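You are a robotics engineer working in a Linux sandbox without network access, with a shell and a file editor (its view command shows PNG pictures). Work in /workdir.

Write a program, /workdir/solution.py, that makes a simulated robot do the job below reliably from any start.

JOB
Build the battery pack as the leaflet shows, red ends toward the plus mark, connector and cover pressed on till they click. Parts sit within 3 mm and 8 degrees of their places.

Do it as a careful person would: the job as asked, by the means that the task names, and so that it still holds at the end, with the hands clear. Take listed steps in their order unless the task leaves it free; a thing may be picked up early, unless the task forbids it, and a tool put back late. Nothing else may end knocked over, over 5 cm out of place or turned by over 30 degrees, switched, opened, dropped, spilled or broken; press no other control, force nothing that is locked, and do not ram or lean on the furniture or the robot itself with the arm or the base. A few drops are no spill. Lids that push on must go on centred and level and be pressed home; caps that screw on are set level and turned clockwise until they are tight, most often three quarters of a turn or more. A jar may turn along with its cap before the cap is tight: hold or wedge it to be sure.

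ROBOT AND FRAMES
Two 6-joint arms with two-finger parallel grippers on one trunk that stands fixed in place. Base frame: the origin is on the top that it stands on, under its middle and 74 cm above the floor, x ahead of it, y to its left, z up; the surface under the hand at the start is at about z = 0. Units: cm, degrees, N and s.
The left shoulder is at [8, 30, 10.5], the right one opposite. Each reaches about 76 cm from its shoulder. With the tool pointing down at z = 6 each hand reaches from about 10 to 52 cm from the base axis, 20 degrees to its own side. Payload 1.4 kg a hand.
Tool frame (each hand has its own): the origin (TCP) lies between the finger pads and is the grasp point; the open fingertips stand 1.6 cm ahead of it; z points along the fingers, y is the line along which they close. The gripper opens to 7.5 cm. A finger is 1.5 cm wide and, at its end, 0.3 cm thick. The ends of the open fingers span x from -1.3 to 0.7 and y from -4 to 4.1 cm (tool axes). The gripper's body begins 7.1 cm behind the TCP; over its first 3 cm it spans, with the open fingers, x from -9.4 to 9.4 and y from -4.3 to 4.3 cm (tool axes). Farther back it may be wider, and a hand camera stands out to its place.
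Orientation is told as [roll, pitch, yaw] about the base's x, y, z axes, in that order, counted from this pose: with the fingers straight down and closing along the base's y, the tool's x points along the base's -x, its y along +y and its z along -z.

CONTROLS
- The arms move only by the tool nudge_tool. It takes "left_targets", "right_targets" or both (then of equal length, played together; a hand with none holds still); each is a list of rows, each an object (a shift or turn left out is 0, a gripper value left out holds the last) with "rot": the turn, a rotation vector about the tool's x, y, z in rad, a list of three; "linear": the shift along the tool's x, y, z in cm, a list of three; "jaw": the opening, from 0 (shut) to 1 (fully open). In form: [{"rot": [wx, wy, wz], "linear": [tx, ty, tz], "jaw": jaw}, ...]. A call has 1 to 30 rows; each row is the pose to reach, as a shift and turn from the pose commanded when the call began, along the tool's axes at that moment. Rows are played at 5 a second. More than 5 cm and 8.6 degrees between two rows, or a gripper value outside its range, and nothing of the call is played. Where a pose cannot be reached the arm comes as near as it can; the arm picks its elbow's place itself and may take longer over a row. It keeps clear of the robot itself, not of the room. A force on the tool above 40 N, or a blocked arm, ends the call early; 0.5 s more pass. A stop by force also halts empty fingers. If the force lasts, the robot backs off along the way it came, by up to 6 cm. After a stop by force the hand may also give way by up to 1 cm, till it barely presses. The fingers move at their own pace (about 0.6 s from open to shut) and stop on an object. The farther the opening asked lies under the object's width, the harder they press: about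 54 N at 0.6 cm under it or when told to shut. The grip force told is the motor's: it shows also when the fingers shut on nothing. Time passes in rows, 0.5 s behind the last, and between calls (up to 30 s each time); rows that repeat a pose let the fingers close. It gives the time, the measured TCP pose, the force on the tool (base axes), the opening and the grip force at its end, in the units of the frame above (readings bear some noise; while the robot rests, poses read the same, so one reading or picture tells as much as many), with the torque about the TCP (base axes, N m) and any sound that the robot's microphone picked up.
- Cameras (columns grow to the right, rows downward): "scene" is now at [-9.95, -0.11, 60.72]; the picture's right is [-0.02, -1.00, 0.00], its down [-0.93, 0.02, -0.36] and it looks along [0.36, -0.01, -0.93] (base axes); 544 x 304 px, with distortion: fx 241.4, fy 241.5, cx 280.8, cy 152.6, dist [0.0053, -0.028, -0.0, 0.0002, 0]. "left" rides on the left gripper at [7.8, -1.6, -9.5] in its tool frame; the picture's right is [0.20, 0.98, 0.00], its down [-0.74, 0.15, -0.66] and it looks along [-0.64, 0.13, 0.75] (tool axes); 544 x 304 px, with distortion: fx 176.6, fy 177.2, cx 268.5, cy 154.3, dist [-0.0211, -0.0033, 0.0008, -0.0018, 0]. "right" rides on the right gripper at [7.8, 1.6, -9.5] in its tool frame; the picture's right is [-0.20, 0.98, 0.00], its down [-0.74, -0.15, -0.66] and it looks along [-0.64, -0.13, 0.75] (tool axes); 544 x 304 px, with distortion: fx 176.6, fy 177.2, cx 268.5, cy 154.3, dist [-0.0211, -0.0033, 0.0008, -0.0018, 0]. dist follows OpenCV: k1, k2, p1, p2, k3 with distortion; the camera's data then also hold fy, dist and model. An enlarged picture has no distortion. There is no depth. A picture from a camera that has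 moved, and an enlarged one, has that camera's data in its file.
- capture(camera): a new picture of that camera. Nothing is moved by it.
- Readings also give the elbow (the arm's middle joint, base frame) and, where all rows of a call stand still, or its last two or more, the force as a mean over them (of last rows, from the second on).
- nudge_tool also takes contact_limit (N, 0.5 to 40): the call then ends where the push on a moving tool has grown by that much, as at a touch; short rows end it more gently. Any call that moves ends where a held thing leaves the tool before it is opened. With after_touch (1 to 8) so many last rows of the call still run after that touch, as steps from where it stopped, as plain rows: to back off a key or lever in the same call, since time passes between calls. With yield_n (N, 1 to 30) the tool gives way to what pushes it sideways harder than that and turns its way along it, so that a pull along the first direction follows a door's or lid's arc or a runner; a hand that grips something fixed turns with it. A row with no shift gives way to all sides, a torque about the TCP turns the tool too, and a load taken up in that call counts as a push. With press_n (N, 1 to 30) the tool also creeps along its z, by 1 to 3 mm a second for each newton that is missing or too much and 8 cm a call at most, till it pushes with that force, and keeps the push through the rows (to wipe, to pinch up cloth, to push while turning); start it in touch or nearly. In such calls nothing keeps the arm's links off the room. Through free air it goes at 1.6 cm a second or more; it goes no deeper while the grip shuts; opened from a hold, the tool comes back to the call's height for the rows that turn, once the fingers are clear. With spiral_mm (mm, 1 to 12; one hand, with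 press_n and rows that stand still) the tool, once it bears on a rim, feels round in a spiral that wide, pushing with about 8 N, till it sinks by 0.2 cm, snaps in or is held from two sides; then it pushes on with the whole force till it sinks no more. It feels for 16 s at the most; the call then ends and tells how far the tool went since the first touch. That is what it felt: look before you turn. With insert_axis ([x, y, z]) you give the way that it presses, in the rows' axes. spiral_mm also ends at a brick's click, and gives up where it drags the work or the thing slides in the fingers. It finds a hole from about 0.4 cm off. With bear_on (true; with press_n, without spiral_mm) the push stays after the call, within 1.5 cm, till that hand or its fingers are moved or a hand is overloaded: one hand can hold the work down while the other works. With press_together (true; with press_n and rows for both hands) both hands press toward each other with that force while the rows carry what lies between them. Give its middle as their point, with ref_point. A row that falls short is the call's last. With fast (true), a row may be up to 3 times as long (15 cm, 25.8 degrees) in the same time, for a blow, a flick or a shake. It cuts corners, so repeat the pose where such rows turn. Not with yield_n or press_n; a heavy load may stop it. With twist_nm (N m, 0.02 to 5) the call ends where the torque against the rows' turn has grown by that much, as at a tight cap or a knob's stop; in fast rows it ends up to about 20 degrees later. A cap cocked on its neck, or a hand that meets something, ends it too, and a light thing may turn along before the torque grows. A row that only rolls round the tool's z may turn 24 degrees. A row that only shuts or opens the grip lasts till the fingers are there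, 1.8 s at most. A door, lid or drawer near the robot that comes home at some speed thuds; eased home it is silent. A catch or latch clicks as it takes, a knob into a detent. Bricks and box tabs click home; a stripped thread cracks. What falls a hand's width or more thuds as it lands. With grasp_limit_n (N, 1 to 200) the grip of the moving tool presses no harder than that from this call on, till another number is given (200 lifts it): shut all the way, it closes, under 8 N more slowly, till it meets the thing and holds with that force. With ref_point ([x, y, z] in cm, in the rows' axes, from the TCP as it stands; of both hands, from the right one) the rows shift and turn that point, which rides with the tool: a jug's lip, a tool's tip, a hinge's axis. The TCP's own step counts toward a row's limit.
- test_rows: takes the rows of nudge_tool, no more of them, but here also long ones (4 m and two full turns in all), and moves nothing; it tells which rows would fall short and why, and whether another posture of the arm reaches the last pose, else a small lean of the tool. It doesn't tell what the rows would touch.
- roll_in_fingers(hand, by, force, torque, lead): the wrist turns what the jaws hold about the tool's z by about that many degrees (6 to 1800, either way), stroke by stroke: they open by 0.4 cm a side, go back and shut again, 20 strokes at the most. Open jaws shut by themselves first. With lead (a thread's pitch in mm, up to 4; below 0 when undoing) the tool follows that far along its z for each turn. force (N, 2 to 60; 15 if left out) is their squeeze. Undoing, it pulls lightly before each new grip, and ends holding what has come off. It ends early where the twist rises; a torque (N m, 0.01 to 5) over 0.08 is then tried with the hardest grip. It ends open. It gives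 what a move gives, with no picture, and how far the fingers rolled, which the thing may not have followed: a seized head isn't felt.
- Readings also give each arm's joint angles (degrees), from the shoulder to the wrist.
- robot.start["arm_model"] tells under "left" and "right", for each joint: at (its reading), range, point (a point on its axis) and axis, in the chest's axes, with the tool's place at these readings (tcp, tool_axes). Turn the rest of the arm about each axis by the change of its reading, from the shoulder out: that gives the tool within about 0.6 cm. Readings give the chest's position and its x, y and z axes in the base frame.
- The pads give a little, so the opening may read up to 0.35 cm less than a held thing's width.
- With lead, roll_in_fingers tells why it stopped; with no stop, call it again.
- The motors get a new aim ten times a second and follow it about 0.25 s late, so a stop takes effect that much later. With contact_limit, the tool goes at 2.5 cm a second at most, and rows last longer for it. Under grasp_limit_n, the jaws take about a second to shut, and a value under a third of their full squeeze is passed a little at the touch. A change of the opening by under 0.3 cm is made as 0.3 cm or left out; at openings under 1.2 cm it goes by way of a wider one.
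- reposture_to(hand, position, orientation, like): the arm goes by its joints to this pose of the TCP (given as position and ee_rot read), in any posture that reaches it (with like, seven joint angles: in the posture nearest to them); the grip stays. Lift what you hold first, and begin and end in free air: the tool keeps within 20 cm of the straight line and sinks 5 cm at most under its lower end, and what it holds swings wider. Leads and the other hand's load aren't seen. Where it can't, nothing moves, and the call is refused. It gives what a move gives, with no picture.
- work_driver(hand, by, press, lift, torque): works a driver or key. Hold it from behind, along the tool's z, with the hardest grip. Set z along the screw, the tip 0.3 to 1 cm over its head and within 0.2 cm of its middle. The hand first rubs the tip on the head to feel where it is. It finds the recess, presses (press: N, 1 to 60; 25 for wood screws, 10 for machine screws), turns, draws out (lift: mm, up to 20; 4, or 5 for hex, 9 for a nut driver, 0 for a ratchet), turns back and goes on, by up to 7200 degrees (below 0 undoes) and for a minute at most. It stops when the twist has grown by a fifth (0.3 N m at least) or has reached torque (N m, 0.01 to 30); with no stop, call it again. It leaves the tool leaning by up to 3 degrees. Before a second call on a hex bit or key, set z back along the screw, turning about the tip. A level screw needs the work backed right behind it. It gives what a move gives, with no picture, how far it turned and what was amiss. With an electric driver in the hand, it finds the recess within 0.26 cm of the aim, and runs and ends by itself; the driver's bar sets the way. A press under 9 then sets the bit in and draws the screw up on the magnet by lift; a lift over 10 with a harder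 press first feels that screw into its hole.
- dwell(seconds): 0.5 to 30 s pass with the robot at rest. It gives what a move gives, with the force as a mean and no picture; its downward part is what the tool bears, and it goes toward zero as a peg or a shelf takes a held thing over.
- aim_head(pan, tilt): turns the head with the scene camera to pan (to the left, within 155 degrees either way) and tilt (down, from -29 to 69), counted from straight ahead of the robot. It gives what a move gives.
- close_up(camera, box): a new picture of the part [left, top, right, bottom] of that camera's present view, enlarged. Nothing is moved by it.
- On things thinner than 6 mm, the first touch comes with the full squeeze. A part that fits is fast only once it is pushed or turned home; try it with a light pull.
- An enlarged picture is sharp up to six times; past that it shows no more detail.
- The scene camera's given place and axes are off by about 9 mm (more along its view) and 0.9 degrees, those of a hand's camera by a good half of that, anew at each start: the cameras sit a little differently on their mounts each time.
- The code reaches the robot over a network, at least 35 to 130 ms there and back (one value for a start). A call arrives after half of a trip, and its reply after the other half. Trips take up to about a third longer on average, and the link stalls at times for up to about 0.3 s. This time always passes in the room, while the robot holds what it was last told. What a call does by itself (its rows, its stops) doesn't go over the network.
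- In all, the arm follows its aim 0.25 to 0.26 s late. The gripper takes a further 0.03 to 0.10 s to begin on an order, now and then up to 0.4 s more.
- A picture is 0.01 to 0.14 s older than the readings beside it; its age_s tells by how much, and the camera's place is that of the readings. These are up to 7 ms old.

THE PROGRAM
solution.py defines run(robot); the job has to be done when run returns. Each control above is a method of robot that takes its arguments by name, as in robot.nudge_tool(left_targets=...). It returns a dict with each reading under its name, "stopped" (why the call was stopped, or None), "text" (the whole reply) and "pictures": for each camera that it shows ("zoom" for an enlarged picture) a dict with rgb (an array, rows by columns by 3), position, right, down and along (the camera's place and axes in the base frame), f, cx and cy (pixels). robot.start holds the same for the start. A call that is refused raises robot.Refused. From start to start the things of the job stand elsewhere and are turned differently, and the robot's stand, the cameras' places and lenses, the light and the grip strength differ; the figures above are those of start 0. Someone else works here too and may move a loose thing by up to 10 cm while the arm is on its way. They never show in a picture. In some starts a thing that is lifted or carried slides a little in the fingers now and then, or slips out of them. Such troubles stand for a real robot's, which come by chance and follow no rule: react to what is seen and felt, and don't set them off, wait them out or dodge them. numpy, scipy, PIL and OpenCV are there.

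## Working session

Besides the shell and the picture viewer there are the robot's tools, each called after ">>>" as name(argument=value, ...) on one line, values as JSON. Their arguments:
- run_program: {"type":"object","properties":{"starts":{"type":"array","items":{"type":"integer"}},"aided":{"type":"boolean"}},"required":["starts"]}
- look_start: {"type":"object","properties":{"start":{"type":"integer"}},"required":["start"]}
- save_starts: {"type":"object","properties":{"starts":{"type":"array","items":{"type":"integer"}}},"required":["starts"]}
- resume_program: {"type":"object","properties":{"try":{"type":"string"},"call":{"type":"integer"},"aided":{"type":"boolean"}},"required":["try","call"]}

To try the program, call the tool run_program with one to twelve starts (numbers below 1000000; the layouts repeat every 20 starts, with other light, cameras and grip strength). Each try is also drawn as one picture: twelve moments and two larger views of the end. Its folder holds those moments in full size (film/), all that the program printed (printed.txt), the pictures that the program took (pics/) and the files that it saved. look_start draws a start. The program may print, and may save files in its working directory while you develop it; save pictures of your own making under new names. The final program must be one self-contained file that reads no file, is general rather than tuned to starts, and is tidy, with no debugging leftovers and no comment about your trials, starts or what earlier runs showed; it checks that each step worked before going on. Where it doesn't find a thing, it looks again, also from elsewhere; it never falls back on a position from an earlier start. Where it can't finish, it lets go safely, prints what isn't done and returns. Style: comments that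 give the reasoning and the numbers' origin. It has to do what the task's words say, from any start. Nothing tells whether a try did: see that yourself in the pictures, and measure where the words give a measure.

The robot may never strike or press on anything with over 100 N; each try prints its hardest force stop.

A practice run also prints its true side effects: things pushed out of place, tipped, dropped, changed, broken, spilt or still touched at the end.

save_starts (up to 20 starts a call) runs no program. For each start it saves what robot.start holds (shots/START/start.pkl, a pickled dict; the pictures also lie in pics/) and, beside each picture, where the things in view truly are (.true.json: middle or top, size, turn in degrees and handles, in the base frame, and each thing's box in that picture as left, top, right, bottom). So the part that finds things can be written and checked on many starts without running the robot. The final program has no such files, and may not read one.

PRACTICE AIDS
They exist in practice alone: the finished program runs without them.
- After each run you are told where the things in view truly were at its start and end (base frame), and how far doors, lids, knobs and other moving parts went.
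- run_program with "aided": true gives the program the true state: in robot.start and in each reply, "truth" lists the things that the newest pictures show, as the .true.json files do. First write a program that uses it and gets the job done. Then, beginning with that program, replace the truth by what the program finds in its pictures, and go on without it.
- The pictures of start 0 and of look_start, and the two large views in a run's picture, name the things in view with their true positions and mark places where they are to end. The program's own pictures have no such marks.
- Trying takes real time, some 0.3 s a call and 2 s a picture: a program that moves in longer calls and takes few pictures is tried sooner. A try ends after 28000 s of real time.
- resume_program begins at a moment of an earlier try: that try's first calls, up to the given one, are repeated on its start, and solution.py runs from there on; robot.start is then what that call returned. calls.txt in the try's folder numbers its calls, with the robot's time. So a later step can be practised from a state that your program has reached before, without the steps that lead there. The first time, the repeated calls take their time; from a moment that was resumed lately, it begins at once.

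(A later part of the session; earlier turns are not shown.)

```bash
cd /workdir; sed -n 381,740p dev/src/40_job.py; cat dev/hooks.py; cat res.sh
```

```text
    def plan(self, seats):
        """The arm, the part, the grasp, the seat and the pose to go on with. Parts of a kind
        are shared out among their seats so that as many as can go straight in. Where none
        can, the seat is None and the pose a place on the table from which the part can."""
        kind = seats[0].kind
        seats = [seat for seat in seats if seat.kind is kind]
        parts = self.known(kind)

        def costs(poses, obstacles):        # by pose, arm and grasp
            return np.stack([self.efforts(arm, kind, kind.grasps, np.array(poses), obstacles)
                             for arm in self.rig.arms], 1)

        taking = np.vstack([costs([part.pose], self.others(part)) for part in parts]) + kind.costs
        taking += [[.3 * (arm is not self.busy)] for arm in self.rig.arms]
        seating = np.array([costs([seat.pose @ t for t in kind.turns], []) for seat in seats])
        seating[..., kind.endwise] = np.inf
        direct = taking[:, None, None] + seating
        least = np.minimum(direct.min((2, 3, 4)), 1e3)
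        p, s = min(zip(*linear_sum_assignment(least)), key=lambda pair: least[pair])
        if least[p, s] > 10 and len(places := self.clear_places(parts[p])):
            resting = costs(places, self.others(parts[p]))
            onward = (resting + kind.costs + seating[s].min(0)).min((1, 2), keepdims=True)
            detour = taking[p] + resting + onward
            if detour.min() + 6 < least[p, s]:
                place, a, g = np.unravel_index(detour.argmin(), detour.shape)
                return self.rig.arms[a], parts[p], kind.grasps[g], None, places[place]
        if least[p, s] == 1e3:
            raise Trouble(f"no grasp brings the {kind.name} to its seat")
        t, a, g = np.unravel_index(direct[p, s].argmin(), direct[p, s].shape)
        return self.rig.arms[a], parts[p], kind.grasps[g], seats[s], seats[s].pose @ kind.turns[t]

    # -- moving

    def swing(self, arm, end, gap=None):
        """Takes the arm to joint angles: straight, or drawn in to pass what stands tall."""
        start = arm.joints
        points = np.vstack(hand_points(arm.gap))
        if arm.load:
            points = np.vstack([points, carry(arm.grip, arm.load.kind.shape.box)])
        routes = []
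        for share, via in ((0, 0), (.5, 0), (1, 0), (1, 1)):
            stops = np.array([start, start, end, end])
            stops[1:3, 1:5] += share * (DRAWN_IN[via] - stops[1:3, 1:5])
            joints = np.vstack([np.linspace(a, b, int(norm(b - a) / 5) + 2)[1:]
                                for a, b in zip(stops, stops[1:]) if norm(b - a) > 0] + [end])
            swept = carry(arm.hands_at(joints), points)
            lowest = swept[..., 2].min(1)
            lift = np.maximum(min(SAFE, lowest[-1]) - lowest, 0)
            clear = min(shape.clearance(pose, swept + lift[:, None, None] * Z).min()
                        for shape, pose in self.tall)
            routes.append((min(clear, 2.5) - .1 * share, shifted(arm.linkage.forward(joints)[0], lift[:, None] * Z)))
        poses = max(routes, key=lambda route: route[0])[1]
        if not arm.play(list(poses), gap):
            raise Trouble("the arm was stopped on its way")

    def take_turn(self, arm):
        """One arm works at a time, while the other is parked."""
        if self.busy not in (None, arm):
            self.park()
        self.busy = arm

    def travel(self, arm, hand, gap=None):
        self.take_turn(arm)
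        _, (end,), (room,) = arm.solve(hand[None])
        if room < 0:
            raise Trouble("a pose is out of reach")
        self.swing(arm, end, gap)

    def park(self):
        for arm in self.rig.arms:
            if norm(arm.joints - PARKED) > 10:
                self.swing(arm, PARKED)
        self.busy = None

    def rise(self, arm):
        """Lifts the hand and its load to the height for travelling."""
        points = carry(arm.hand @ arm.grip, arm.load.kind.shape.box) if arm.load else arm.tips
        arm.shift(max(SAFE + .2 - points[:, 2].min(), 0) * Z, longest=(1.2, 8))

    def step_aside(self, arm, kind, hand):
        """Thin parts are looked at between the open fingers from 4 cm beside the hand's pose,
        where their faces show."""
        aside = frame(np.sign(arm.mount[1, 3]) * 4 * (kind is not COVER) * Y)
        stands = hand @ np.array([aside, inv(aside), HERE])
        points = carry(stands, np.vstack(hand_points(WIDE)))
        clear = np.min([shape.clearance(pose, points).min(1) for shape, pose in self.tall], 0)
        good = (arm.solve(stands)[2] > 1) & (clear > 1.5)
        self.travel(arm, stands[np.argmax(good | (0, 0, 1))], WIDE)

    def feel(self, arm, level):
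        """Sets the fingertips on what lies under them, with about 3 N; tells how far over
        a level that is."""
        if not arm.shift((level - .7 - arm.tips[:, 2].min()) * Z, longest=(.4, 8)):
            raise Trouble("the hand was stopped on its way down")
        arm.relax()
        return arm.tips[:, 2].min() - level

    def sound(self, arm, part):
        """How much higher than thought the ground beside a part is, if it is free to touch.
        The hand is never 0.9 cm off, so then it has met something else."""
        ground = part.pose[2, 3] + part.kind.shape.low[2]
        landed = arm.tips + (ground + .35 - arm.tips[:, 2].min()) * Z
        if min(shape.clearance(pose, landed).min() for shape, pose in self.others(part)) < .25:
            return 0
        over = self.feel(arm, ground)
        note("   sound", round(over, 2))
        return over * (over < .9)

    def pick(self, arm, part, grasp):
        """Takes a part up, unless it turns out to lie elsewhere."""
        kind = part.kind
        self.step_aside(arm, kind, kind.raised(part.pose) @ grasp)
        view = arm.look(around(kind.shape, part.pose, 1), 2 if kind.shape.size[0] > 10 else 2.6)
        if not self.sight_part(arm, part, view):
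            return
        over = kind.shape.high[2] - carry(grasp, TIP * Z)[2] + .5
        self.travel(arm, kind.raised(part.pose) @ grasp, kind.opening(grasp))
        arm.trim(shifted(part.pose @ grasp, over * Z), .1)
        if not self.still_there(arm, part):
            return self.rise(arm)
        if kind is not COVER:
            sight = part.pose[:3, 3] - view.eye
            part.pose = shifted(part.pose, sight / sight[2] * self.sound(arm, part))
        arm.trim(part.pose @ grasp, .07)
        self.take_hold(arm, part)
        self.loose.remove(part)
        part.home = part.pose
        self.sight_load(arm, self.look_at_tips(arm, kind), first=True)
        self.rise(arm)

    def take_hold(self, arm, part):
        kind = part.kind
        arm.set_gap(0)
        # The pads square the part up and centre it.
        grip = inv(arm.hand) @ part.pose
        square = Rotation.align_vectors([Y], [grip[:3, :3] @ np.round(grip[1, :3])])[0].as_matrix()
        grip = frame(grip[:3, 3] * (1, 0, 1), square @ grip[:3, :3])
        if not arm.grips(kind.span(inv(grip))):
            arm.set_gap(kind.opening(inv(grip)))
            raise Trouble(f"the fingers didn't close on the {kind.name}")
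        arm.load, arm.grip = part, grip

    def line_up(self, arm, pose):
        """Brings the held part just over a pose. The readings are good for a short way only,
        so it is looked at till the last correction is a small one."""
        kind = arm.load.kind
        goal = kind.raised(pose, kind.entry + .45)
        for _ in range(4):
            view = self.look_at_tips(arm, kind)
            self.sight_jig(arm, view)
            self.sight_load(arm, view)
            miss = np.abs(carry(arm.hand @ arm.grip, kind.shape.box) - carry(goal, kind.shape.box)).max(0)
            note("   miss", miss)
            near = miss.max() < .5
            arm.trim(goal @ inv(arm.grip), .04 if near else .15)
            if near:
                return

    def work_in(self, arm, pose):
        """Lowers the held part into its seat.

        The soft arm gives about 5 N for each centimetre that the command lies beyond what it
        touches. A part that bears on a wall jams when it is dragged, so it is lifted and
        set on again a little aside.
        """
        kind = arm.load.kind
        self.travel(arm, kind.raised(pose) @ inv(arm.grip))
        depth = min(kind.entry - carry(pose, kind.shape.box)[:, 2].min(), 1.8)
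        away = -unit(np.cross(np.cross(Z, arm.hand[:3, 0]), Z))
        # Glare lengthens the part's near end, so it seems 0.06 cm nearer the camera than it
        # is. A plate's far wall has no lead-in, so plates keep 0.05 toward the near one.
        aim = shifted(pose, -.06 * away * (kind is not COVER) - .05 * X * (kind in PLATES.values()))
        for tap, (along, across) in enumerate(TAPS):
            self.line_up(arm, shifted(aim, along * away + across * np.cross(Z, away)))
            down = (arm.hand @ arm.grip)[2, 3] - pose[2, 3] + max(.9 - depth, 0)
            arm.shift(-down * Z, longest=(.25, 8))
            if kind is not CELL:        # a small circle helps it down the lead-ins
                arm.play([shifted(arm.commanded, (.4 * np.cos(a) * (i < 8), .4 * np.sin(a) * (i < 8), -.06 * i))
                          for i, a in enumerate(np.arange(9) * np.pi / 4)])
            arm.relax()
            held = arm.hand @ arm.grip
            miss = between(pose, held)
            note("left", miss, along, across)
            if norm(miss[:2]) < .6 and miss[2] < kind.proud:
                return
            # A wall's top is felt 0.1 cm too high. If it seems higher still, the part hangs
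            # lower than thought, and so lies farther along the camera's line of sight.
            ray, lower = held[:3, 3] - (arm.hand @ arm.mount)[:3, 3], miss[2] - depth - .1
            if tap == 0 and lower > .12:
                arm.grip = inv(arm.hand) @ shifted(held, -ray / ray[2] * min(lower, .5))
            arm.shift(max(depth + .6 - between(pose, arm.hand @ arm.grip)[2], .5) * Z)
        raise Trouble(f"the {kind.name} doesn't go into its seat")

    def looks_seated(self, arm, part, hand):
        self.rise(arm)
        self.step_aside(arm, part.kind, shifted(hand, 3 * Z))
        view = arm.look(around(part.kind.shape, part.pose, 0), 2.)
        self.sight_jig(arm, view)
        fit = Fit(part.kind.shape, part.pose, [view], [arm.fingers, *self.others(part)],
                  (.05, .003, .3, .03, 2, .03), part.pose, (16, 6, 3))
        note("seated", part.kind.name, between(part.pose, fit.pose).round(2), round(fit.quality, 2))
        return -.4 < fit.step[2] < .2 + part.kind.catch and fit.quality > .15

    def poise(self, part, gap):
        """Brings fingertips over the middle of a part's top; gives the arm and the hand's
        pose on it. The arm at work and its present posture are the best known."""
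        kind = part.kind
        touches = shifted(kind.grasps, kind.shape.high * Z - carry(kind.grasps, TIP_MIDDLE[None])[:, 0])
        cost = np.array([self.efforts(arm, kind, touches, part.pose[None], [])[0] + kind.costs
                         + 5 * (arm is not self.busy)
                         + norm(between(arm.hand, part.pose @ touches)[:, 3:], axis=1) / 30
                         for arm in self.rig.arms])
        a, t = np.unravel_index(cost.argmin(), cost.shape)
        arm, hand = self.rig.arms[a], part.pose @ touches[t]
        self.travel(arm, kind.raised(part.pose) @ touches[t], gap)
        self.sight_jig(arm, self.look_at_tips(arm, kind))
        arm.trim(shifted(hand, 1.2 * Z), .07)
        return arm, hand

    def feels_seated(self, part):
        """With one end on a wall, a part's middle stands 0.45 cm too high."""
        arm, hand = self.poise(part, 0)
        over = self.feel(arm, carry(part.pose, part.kind.shape.high * Z)[2])
        note("   felt", round(over, 2))
        self.rise(arm)
        return abs(over - part.kind.catch) < .3

    def press_home(self, part):
        """Presses on the part's middle; true once its catch is heard. Through a grip the
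        bending wrist would prise it up again, and on a single point it would tip; so the
        fingertips stand on it, a little apart."""
        arm, hand = self.poise(part, .4 * part.kind.width)
        for _ in range(16):
            # Catches take at 24 N at the most; the robot stops itself at 40 N.
            if self.rig.latched or arm.reading("wrist_force")[2] > 30:
                break
            drift = np.clip(between(hand, arm.hand)[:3], -.2, .2) * (1, 1, 0)
            arm.shift(-.7 * Z - drift, longest=(.25, 8))
            note("   press", between(hand, arm.hand), arm.reading("wrist_force"))
        arm.relax()
        self.rise(arm)
        return self.rig.latched

    def place(self, arm, seat, pose, grasp):
        part = arm.load
        self.rig.latched = False
        self.work_in(arm, pose)
        arm.set_gap(part.kind.release)
        part.pose, arm.load = pose, None
        self.built.append(part)
        self.unchecked = arm, seat, pose @ grasp

    def check(self, arm, seat, hand):
        """Makes sure of the part that was set in last. If it doesn't sit, it is taken out."""
        part, kind = self.built[-1], seat.kind
        # A picture tells heights poorly, so touch has the last word.
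        seated = self.looks_seated(arm, part, hand) or self.feels_seated(part)
        if seated and (not kind.catch or self.press_home(part)):
            self.open.remove(seat)
            self.unchecked = None
            return
        self.travel(arm, shifted(hand, 3 * Z), kind.release)
        arm.trim(hand, .07)
        self.unchecked = None
        self.take_hold(arm, self.built.pop())
        raise Trouble(f"the {kind.name} doesn't sit in its seat")

    def set_down(self, arm, pose):
        """Stands the held part on the table and lets it go."""
        part = arm.load
        self.travel(arm, part.kind.raised(pose) @ inv(arm.grip))
        arm.trim(shifted(pose, .7 * Z) @ inv(arm.grip), .2)
        arm.shift(-1.6 * Z, longest=(.25, 8))
        arm.relax()
        arm.set_gap(part.kind.opening(inv(arm.grip)))
        part.pose, arm.load = pose, None
        self.loose.append(part)
        self.rise(arm)

    def free_hands(self):
        """Gets the hands up and empty, whatever has gone wrong."""
        for arm in self.rig.arms:
            self.rise(arm)
            if arm.load:
                places = np.array([*self.clear_places(arm.load), arm.load.home])
                cost = self.efforts(arm, arm.load.kind, inv(arm.grip)[None], places, self.others())
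                cost[-1] = 10
                self.set_down(arm, places[cost.argmin()])

    def advance(self):
        """Brings one more part to its seat, or nearer to it."""
        seats = next(seats for step in STEPS if (seats := [seat for seat in step if seat in self.open]))
        kind = seats[0].kind
        if not self.known(kind):
            self.comb(kind)
        # A hand pose counts as a failure till it has proved good, so another is tried next.
        for _ in range(3):
            arm, part, grasp, seat, pose = self.plan(seats)
            self.failures.append((arm, part.pose @ grasp))
            self.pick(arm, part, grasp)
            if arm.load:
                break
        else:
            raise Trouble(f"the {kind.name} keeps turning up elsewhere")
        self.failures[-1] = arm, pose @ grasp
        if seat:
            self.place(arm, seat, pose, grasp)
        else:
            self.set_down(arm, pose)
        self.failures.pop()

    def build(self):
        """After any trouble the hands are freed and the table is looked over anew."""
        for _ in range(TROUBLES):
            try:
                self.free_hands()
                self.survey()
                for arm in self.rig.arms:
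                    if not arm.met_jig:
                        self.meet_jig(arm)
                while self.open:
                    if not self.unchecked:
                        self.advance()
                    if self.unchecked:
                        self.check(*self.unchecked)
                return
            except self.rig.mishaps as mishap:
                note("TROUBLE", mishap)
                print(f"Trouble: {mishap}.")

    def withdraw(self):
        """Lets go of what is still held and takes the hands clear."""
        for _ in range(3):
            with contextlib.suppress(*self.rig.mishaps):
                self.free_hands()
                self.park()
                return
        print("Not done: the hands aren't clear.")


def run(robot):
    job = Job(robot)
    try:
        job.build()
    finally:
        job.withdraw()
    if job.open:
        print("Not done:", ", ".join(seat.kind.name for seat in job.open))
    else:
        print("The pack is built.")


# ======== dev hooks
import pickle, sys, time, traceback
np.set_printoptions(precision=2, suppress=True, linewidth=200)
_LOG=open('notes.txt','w'); _FITS=[]; _N=[0]; _T0=time.time(); _CALLS=[]
def note(*a): print('[%d]'%_N[0],*a,file=_LOG,flush=True)
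def _name(shape):
    for k in (BOARD,CELL,CONNECTOR,COVER,*PLATES.values()):
        if k.shape is shape: return k.name
    return 'jig' if shape is JIG or shape is BED else 'fingers'
def _tag(shape): return _name(shape) if _name(shape)!='fingers' else shape.solids
_call=Rig.call
def _c(self,name,**k):
    r=_call(self,name,**k); _N[0]+=1
    _CALLS.append((name,k,{**{a:b for a,b in r.items() if a!='pictures'},'est':[(a.load.kind.name,a.hand,a.grip) for a in getattr(self,'arms',[]) if a.load],'base':self.base[:3,3]}))
    if name not in('close_up','test_rows'):
        odd=[l for l in r['text'].split('\n') if not re.match(r'(clock|left_|right_|chest|head pan|(left|right) joints allow)',l)]
        if odd: note('   !',name,' | '.join(odd)[:420])
    return r
Rig.call=_c
_init=Fit.__init__; _VIEWS={}
def _i(self,shape,guess,views,others,spread,*a,**k):
    _init(self,shape,guess,views,others,spread,*a,**k)
    v=views[0]
    if not hasattr(v,'n'):
        v.n=_N[0]; cv2.imwrite('v%03d.png'%v.n,np.clip(v.image[...,::-1]*160,0,255).astype(np.uint8))
    _FITS.append(dict(n=v.n,f=v.f,c=v.centre,view=v.pose.copy(),shape=_tag(shape),guess=guess,pose=self.pose,spread=spread,a=a,k=k,q=self.quality,
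        others=[(_tag(s),p) for s,p in others],by=sys._getframe(1).f_code.co_name))
    if (self.spread[0]>.07 or _FITS[-1]['by']!='fitted') and _FITS[-1]['by'] not in('<genexpr>','fit_loose','sight_load'): note('   fit%d %s %s q%.2f n%d'%(len(_FITS)-1,_FITS[-1]['by'],_name(shape),self.quality,self.count),self.step)
Fit.__init__=_i
def _wrap(cls,name,after=None):
    f=getattr(cls,name)
    def g(self,*a,**k):
        if not after: note(name,*[getattr(x,'side',None) or x.kind.name for x in a if isinstance(x,(Arm,Part))],'t=%d'%(time.time()-_T0))
        r=f(self,*a,**k)
        if after: after(self,r,*a)
        return r
    setattr(cls,name,g)
for _n in('meet_jig','pick','place','comb','set_down'): _wrap(Job,_n)
_wrap(Job,'survey',lambda s,r,*a:note('survey base',s.rig.base[:3,3],len(s.pads),len(s.leaflets),[(p.kind.name,*p.pose[:2,3].round(1).tolist()) for p in s.loose]))
_wrap(Job,'plan',lambda s,r,*a:note('plan',r[0].side,r[1].kind.name,r[1].pose[:3,3],'grasp',r[2][:3,3],r[2][:3,2],'seat' if r[3] else 'detour seat',r[4][:3,3]))
_wrap(Arm,'set_gap',lambda s,r,g,*a:note('   gap',round(g,2),'->',s.gap,s.reading('grasp_force')))
_KINDS={k.name:k for k in (BOARD,CELL,CONNECTOR,COVER,*PLATES.values())}; _SEATS=[s for st in STEPS for s in st]; _STATES={}; _RESUME=None
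_ARM=('met_jig','commanded','mount','stiffness','evidence','last_joints','last_rest')
_plan=Job.plan
def _p(self,*a,**k):
    if not any(a.load for a in self.rig.arms):
        import copy
        _STATES[_N[0]]=copy.deepcopy(dict(arms=[{k:getattr(a,k) for k in _ARM} for a in self.rig.arms],base=self.rig.base,readings={k:v for k,v in self.rig.readings.items() if k!='pictures'},
          loose=[(p.kind.name,p.pose) for p in self.loose],built=[(p.kind.name,p.pose) for p in self.built],open=[_SEATS.index(s) for s in self.open],
          pads=[(s.solids[0].corners,p) for s,p in self.pads],leaflets=[(s.solids[0].corners,p) for s,p in self.leaflets],busy=self.busy and self.busy.side,head_mount=self.head_mount,clearings=self.clearings))
    return _plan(self,*a,**k)
Job.plan=_p
_jinit=Job.__init__
def _ji(self,robot):
    if not _RESUME:
        _STATES['start']=robot.start;return _jinit(self,robot)
    S=pickle.load(open('/workdir/runs/%s/states.pkl'%_RESUME[0],'rb'));s=S[_RESUME[1]];_STATES['start']=S['start'];_N[0]=_RESUME[1];_CALLS.extend([('x',{},{})]*_N[0])
    class R:
        start=S['start']
        def __getattr__(_,n): return getattr(robot,n)
    _jinit(self,R());r=self.rig;r.readings.update(s['readings']);r.base=s['base']
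    for a,d in zip(r.arms,s['arms']): a.__dict__.update({'met_jig':True,**d})
    self.loose,self.built=([Part(_KINDS[n],p) for n,p in s[k]] for k in('loose','built'));self.open=[_SEATS[i] for i in s['open']]
    self.pads=[(Shape([Solid(c,PINK)]),p) for c,p in s['pads']];self.leaflets=[(Shape([Solid(c,WHITE)]),p) for c,p in s['leaflets']]
    self.head_mount=s['head_mount'];self.clearings=s.get('clearings');self.busy={a.side:a for a in r.arms}.get(s['busy'])
Job.__init__=_ji
_survey=Job.survey
def _sv(self):
    if _RESUME and not hasattr(self,'resumed'): self.resumed=True;return
    _survey(self)
Job.survey=_sv
_ALWAYS_FEEL=False
_ls=Job.looks_seated
def _l(self,arm,part,hand):
    r=_ls(self,arm,part,hand)
    return r and not (_ALWAYS_FEEL and not part.kind.catch)
Job.looks_seated=_l
_run=run
def run(robot):
    try: _run(robot)
    except Exception as e:
        note(traceback.format_exc()); print(repr(e))
    finally:
        note('end t=%d'%(time.time()-_T0)); pickle.dump(_CALLS,open('calls.pkl','wb')); pickle.dump(_STATES,open('states.pkl','wb')); pickle.dump([{**d,'shape':d['shape'] if isinstance(d['shape'],str) else [(s.corners,s.colour,s.radius) for s in d['shape']],'others':[(s if isinstance(s,str) else [(x.corners,x.colour,x.radius) for x in s],p) for s,p in d['others']]} for d in _FITS],open('fits.pkl','wb'))
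#!/bin/bash
cd /workdir; d=$1; echo "_RESUME=('$d',$2)" > /tmp/res.py; [ -n "$3" ] && cat $3 >> /tmp/res.py; ./mk.sh /tmp/res.py; echo $d
```

```bash
cd /workdir; cp -r dev/src dev/src_v4; cat dev/ed.py; cat dev/lib.py | head -70; cat dev/state.py; ls runs | tail -14 | tr '\n' ' '; df -h /workdir | tail -1
```

```text
def edit(p,*pairs):
    p='/workdir/dev/src/'+p;s=open(p).read()
    for a,b in pairs:
        assert a in s,a
        s=s.replace(a,b,1)
    open(p,'w').write(s)
def block(p,start,end,new):
    p='/workdir/dev/src/'+p;s=open(p).read()
    i=s.index(start);j=s.index(end,i) if end else len(s);open(p,'w').write(s[:i]+new+s[j:])
import glob,os,sys,pickle,time,json
for _f in sorted(glob.glob('/workdir/dev/src/*.py')): exec(compile(open(_f).read(),_f,'exec'))
from PIL import Image
np.set_printoptions(precision=3,suppress=True,linewidth=170)
def load(run): return pickle.load(open(glob.glob(f'/workdir/runs/{run}*/log.pkl')[0],'rb'))
def bytag(log,tag,name='close_up'): return [list(e[2]['pictures'].values())[0] for e in log if e[0]==name and e[1]['tag']==tag]
def draw(view,items,others=(),s=2,g=.65,sp=2.5):
    im=np.clip(view.image/max(1.,np.percentile(view.image,99.5)),0,1)**g
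    im=cv2.resize((im*255).astype(np.uint8),None,fx=s,fy=s,interpolation=cv2.INTER_CUBIC)
    cols=[(255,255,0),(255,0,255),(0,255,0),(255,0,0)]
    for i,(sh,po) in enumerate(items):
        pts=outline(sh,po,view,[o for o in list(others)+list(items) if o[1] is not po],sp)[0]
        for u in np.round((view.project(pts)+.5)*s-.5).astype(int):
            if 0<=u[0]<im.shape[1] and 0<=u[1]<im.shape[0]: im[u[1],u[0]]=cols[i%4]
    return im
def sheet(ims,cols,out='/tmp/o.png'):
    h=max(i.shape[0] for i in ims);w=max(i.shape[1] for i in ims);rows=(len(ims)+cols-1)//cols
    W=np.zeros((h*rows,w*cols,3),np.uint8)
    for k,i in enumerate(ims): W[k//cols*h:k//cols*h+i.shape[0],k%cols*w:k%cols*w+i.shape[1]]=i
    Image.fromarray(W).save(out)
def tool(r,h='right'): return frame(r[h+'_position'],Rotation.from_euler('xyz',r[h+'_ee_rot'],degrees=True).as_matrix()@np.diag([-1,1,-1]))
def state_before(log,pic):
    "last readings before a picture"
    last={}
    for e in log:
        last={**last,**e[2]}
        if any(p is pic for p in e[2].get('pictures',{}).values()): return last
def face(view,pose,o,a,b,ra,rb,s=60,grid=1.):
    A,B=np.meshgrid(np.arange(ra[0],ra[1],1/s),np.arange(rb[1],rb[0],-1/s))
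    uv=view.project(carry(pose,np.array(o)+A[...,None]*a+B[...,None]*b))
    im=(np.clip(view.sample(uv,.3)/1.3,0,1)**.7*255).astype(np.uint8).copy()
    for g in np.arange(np.ceil(ra[0]/grid)*grid,ra[1],grid):
        u=int(round((g-ra[0])*s));im[::5,min(u,im.shape[1]-1)]=(255,0,255);cv2.putText(im,'%g'%round(g,2),(u+2,12),0,.4,(255,0,0),1)
    for g in np.arange(np.ceil(rb[0]/grid)*grid,rb[1],grid):
        u=int(round((rb[1]-g)*s));im[min(u,im.shape[0]-1),::5]=(255,0,255);cv2.putText(im,'%g'%round(g,2),(2,u-2),0,.4,(255,0,0),1)
    return im
LAYOUT=CASE_AT={0:(28.6,0),1:(38.6,0),2:(38.6,5),3:(38.6,0),4:(38.6,0),5:(38.6,5),6:(38.6,5),7:(38.6,-10),8:(38.6,-10),9:(38.6,0),10:(33.6,-5),11:(33.6,0),12:(33.6,0),13:(38.6,5),14:(33.6,-5),15:(38.6,0),16:(38.6,0),17:(38.6,0),18:(38.6,10),19:(33.6,-5)}
def survey(i):
    log=pickle.load(open('/workdir/runs/%s_start%d/log.pkl'%('011' if i<10 else '012',i),'rb'))
    whole=bytag(log,'full')[0];v=View(stitched(bytag(log,'tile'),whole),table_colour(whole),camera_pose(whole))
    return v,log
def show(im,g=.8,top=1.35): return (np.clip(im/top,0,1)**g*255).astype(np.uint8)
_S={}
def sv(i):
    if not _S: _S.update(pickle.load(open('/workdir/dev/surveys.pkl','rb')))
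    im,f,c,P,tr=_S[i];return View(dict(rgb=im.astype(np.float32),f=f,cx=c[0],cy=c[1]),1.,P),list({(t['name'],round(t['centre'][1])):t for t in tr}.values())
def note(*a): print(*a)
def rundir(r): return '/workdir/runs/'+r if os.path.isdir('/workdir/runs/'+r) else sorted(glob.glob('/workdir/runs/%s*'%r))[-1]
def getshape(s):
    if isinstance(s,str): return JIG if s=='jig' else [k for k in (BOARD,CELL,CONNECTOR,COVER,*PLATES.values()) if k.name==s][0].shape
    return Shape([Solid(c,col,radius=r,plain=True) for c,col,r in s])
def getfit(r,i):
    d=dict(pickle.load(open(rundir(r)+'/fits.pkl','rb'))[i])
    d['v']=View(dict(rgb=cv2.imread(rundir(r)+'/v%03d.png'%d['n'])[...,::-1].astype(np.float32),f=d['f'],cx=d['c'][0],cy=d['c'][1]),160.,d['view'])
    d['shape']=getshape(d['shape']);d['others']=[(getshape(s),p) for s,p in d['others']];return d
def overlay(r,i,size=(640,400),pad=25,whole=False):
    d=getfit(r,i);v=d['v'];u=v.project(carry(d['pose'],d['shape'].box))
    lo=np.clip(u.min(0)-pad,0,v.size-40);hi=np.clip(u.max(0)+pad,lo+40,v.size)
    if whole: lo,hi=np.zeros(2),v.size
    s=float(min(np.array(size)/(hi-lo)));s=min(s,4)
    im=draw(v,[(d['shape'],d['pose'])],d['others'],s=s,sp=4/s)[int(lo[1]*s):int(hi[1]*s),int(lo[0]*s):int(hi[0]*s)].copy()
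    cv2.putText(im,'%d q%.2f'%(i,d['q']),(2,12),0,.45,(255,0,0),1);return im
def plot(series,title,w=420,h=280,grid=None):
    im=np.full((h,w,3),255,np.uint8);lo=min(np.min(s) for s in series);hi=max(np.max(s) for s in series)+1e-6
    Yp=lambda v:(h-8-(np.asarray(v)-lo)/(hi-lo)*(h-26)).astype(int)
    if grid:
        for g in np.arange(np.ceil(lo/grid)*grid,hi,grid): im[Yp(g),::3]=170
    for s,c in zip(series,[(0,0,255),(255,0,0),(0,150,0)]):
        p=np.c_[np.linspace(4,w-4,len(s)).astype(int),Yp(s)];cv2.polylines(im,[p.astype(np.int32)],False,c,1,cv2.LINE_AA)
        for q in p: cv2.circle(im,tuple(q.tolist()),1,c,-1)
"job_at(run, call): a Job restored offline"
exec(open('/workdir/dev/lib.py').read())
KINDS={k.name:k for k in (BOARD,CELL,CONNECTOR,COVER,*PLATES.values())};SEATS=[s for st in STEPS for s in st]
def job_at(r,n=None):
    S=pickle.load(open(rundir(r)+'/states.pkl','rb'));keys=sorted(k for k in S if k!='start');s=S[keys[0] if n is None else n]
    class R: start=S['start'];Refused=KeyError
    j=Job(R());j.rig.readings.update(s['readings']);j.rig.base=s['base']
    for a,d in zip(j.rig.arms,s['arms']): a.__dict__.update(d)
    j.loose,j.built=([Part(KINDS[n],p) for n,p in s[k]] for k in('loose','built'));j.open=[SEATS[i] for i in s['open']]
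    j.pads=[(Shape([Solid(c,PINK)]),p) for c,p in s['pads']];j.leaflets=[(Shape([Solid(c,WHITE)]),p) for c,p in s['leaflets']]
    j.clearings=s.get('clearings');j.head_mount=s.get('head_mount')
    return j
041_start66 041_start72 042_start44 042_start46 042_start47 042_start58 042_start61 042_start62 042_start64 042_start65 042_start66 042_start67 042_start68 042_start72 /dev/vda        252G  7.6G   74G  10% /
```

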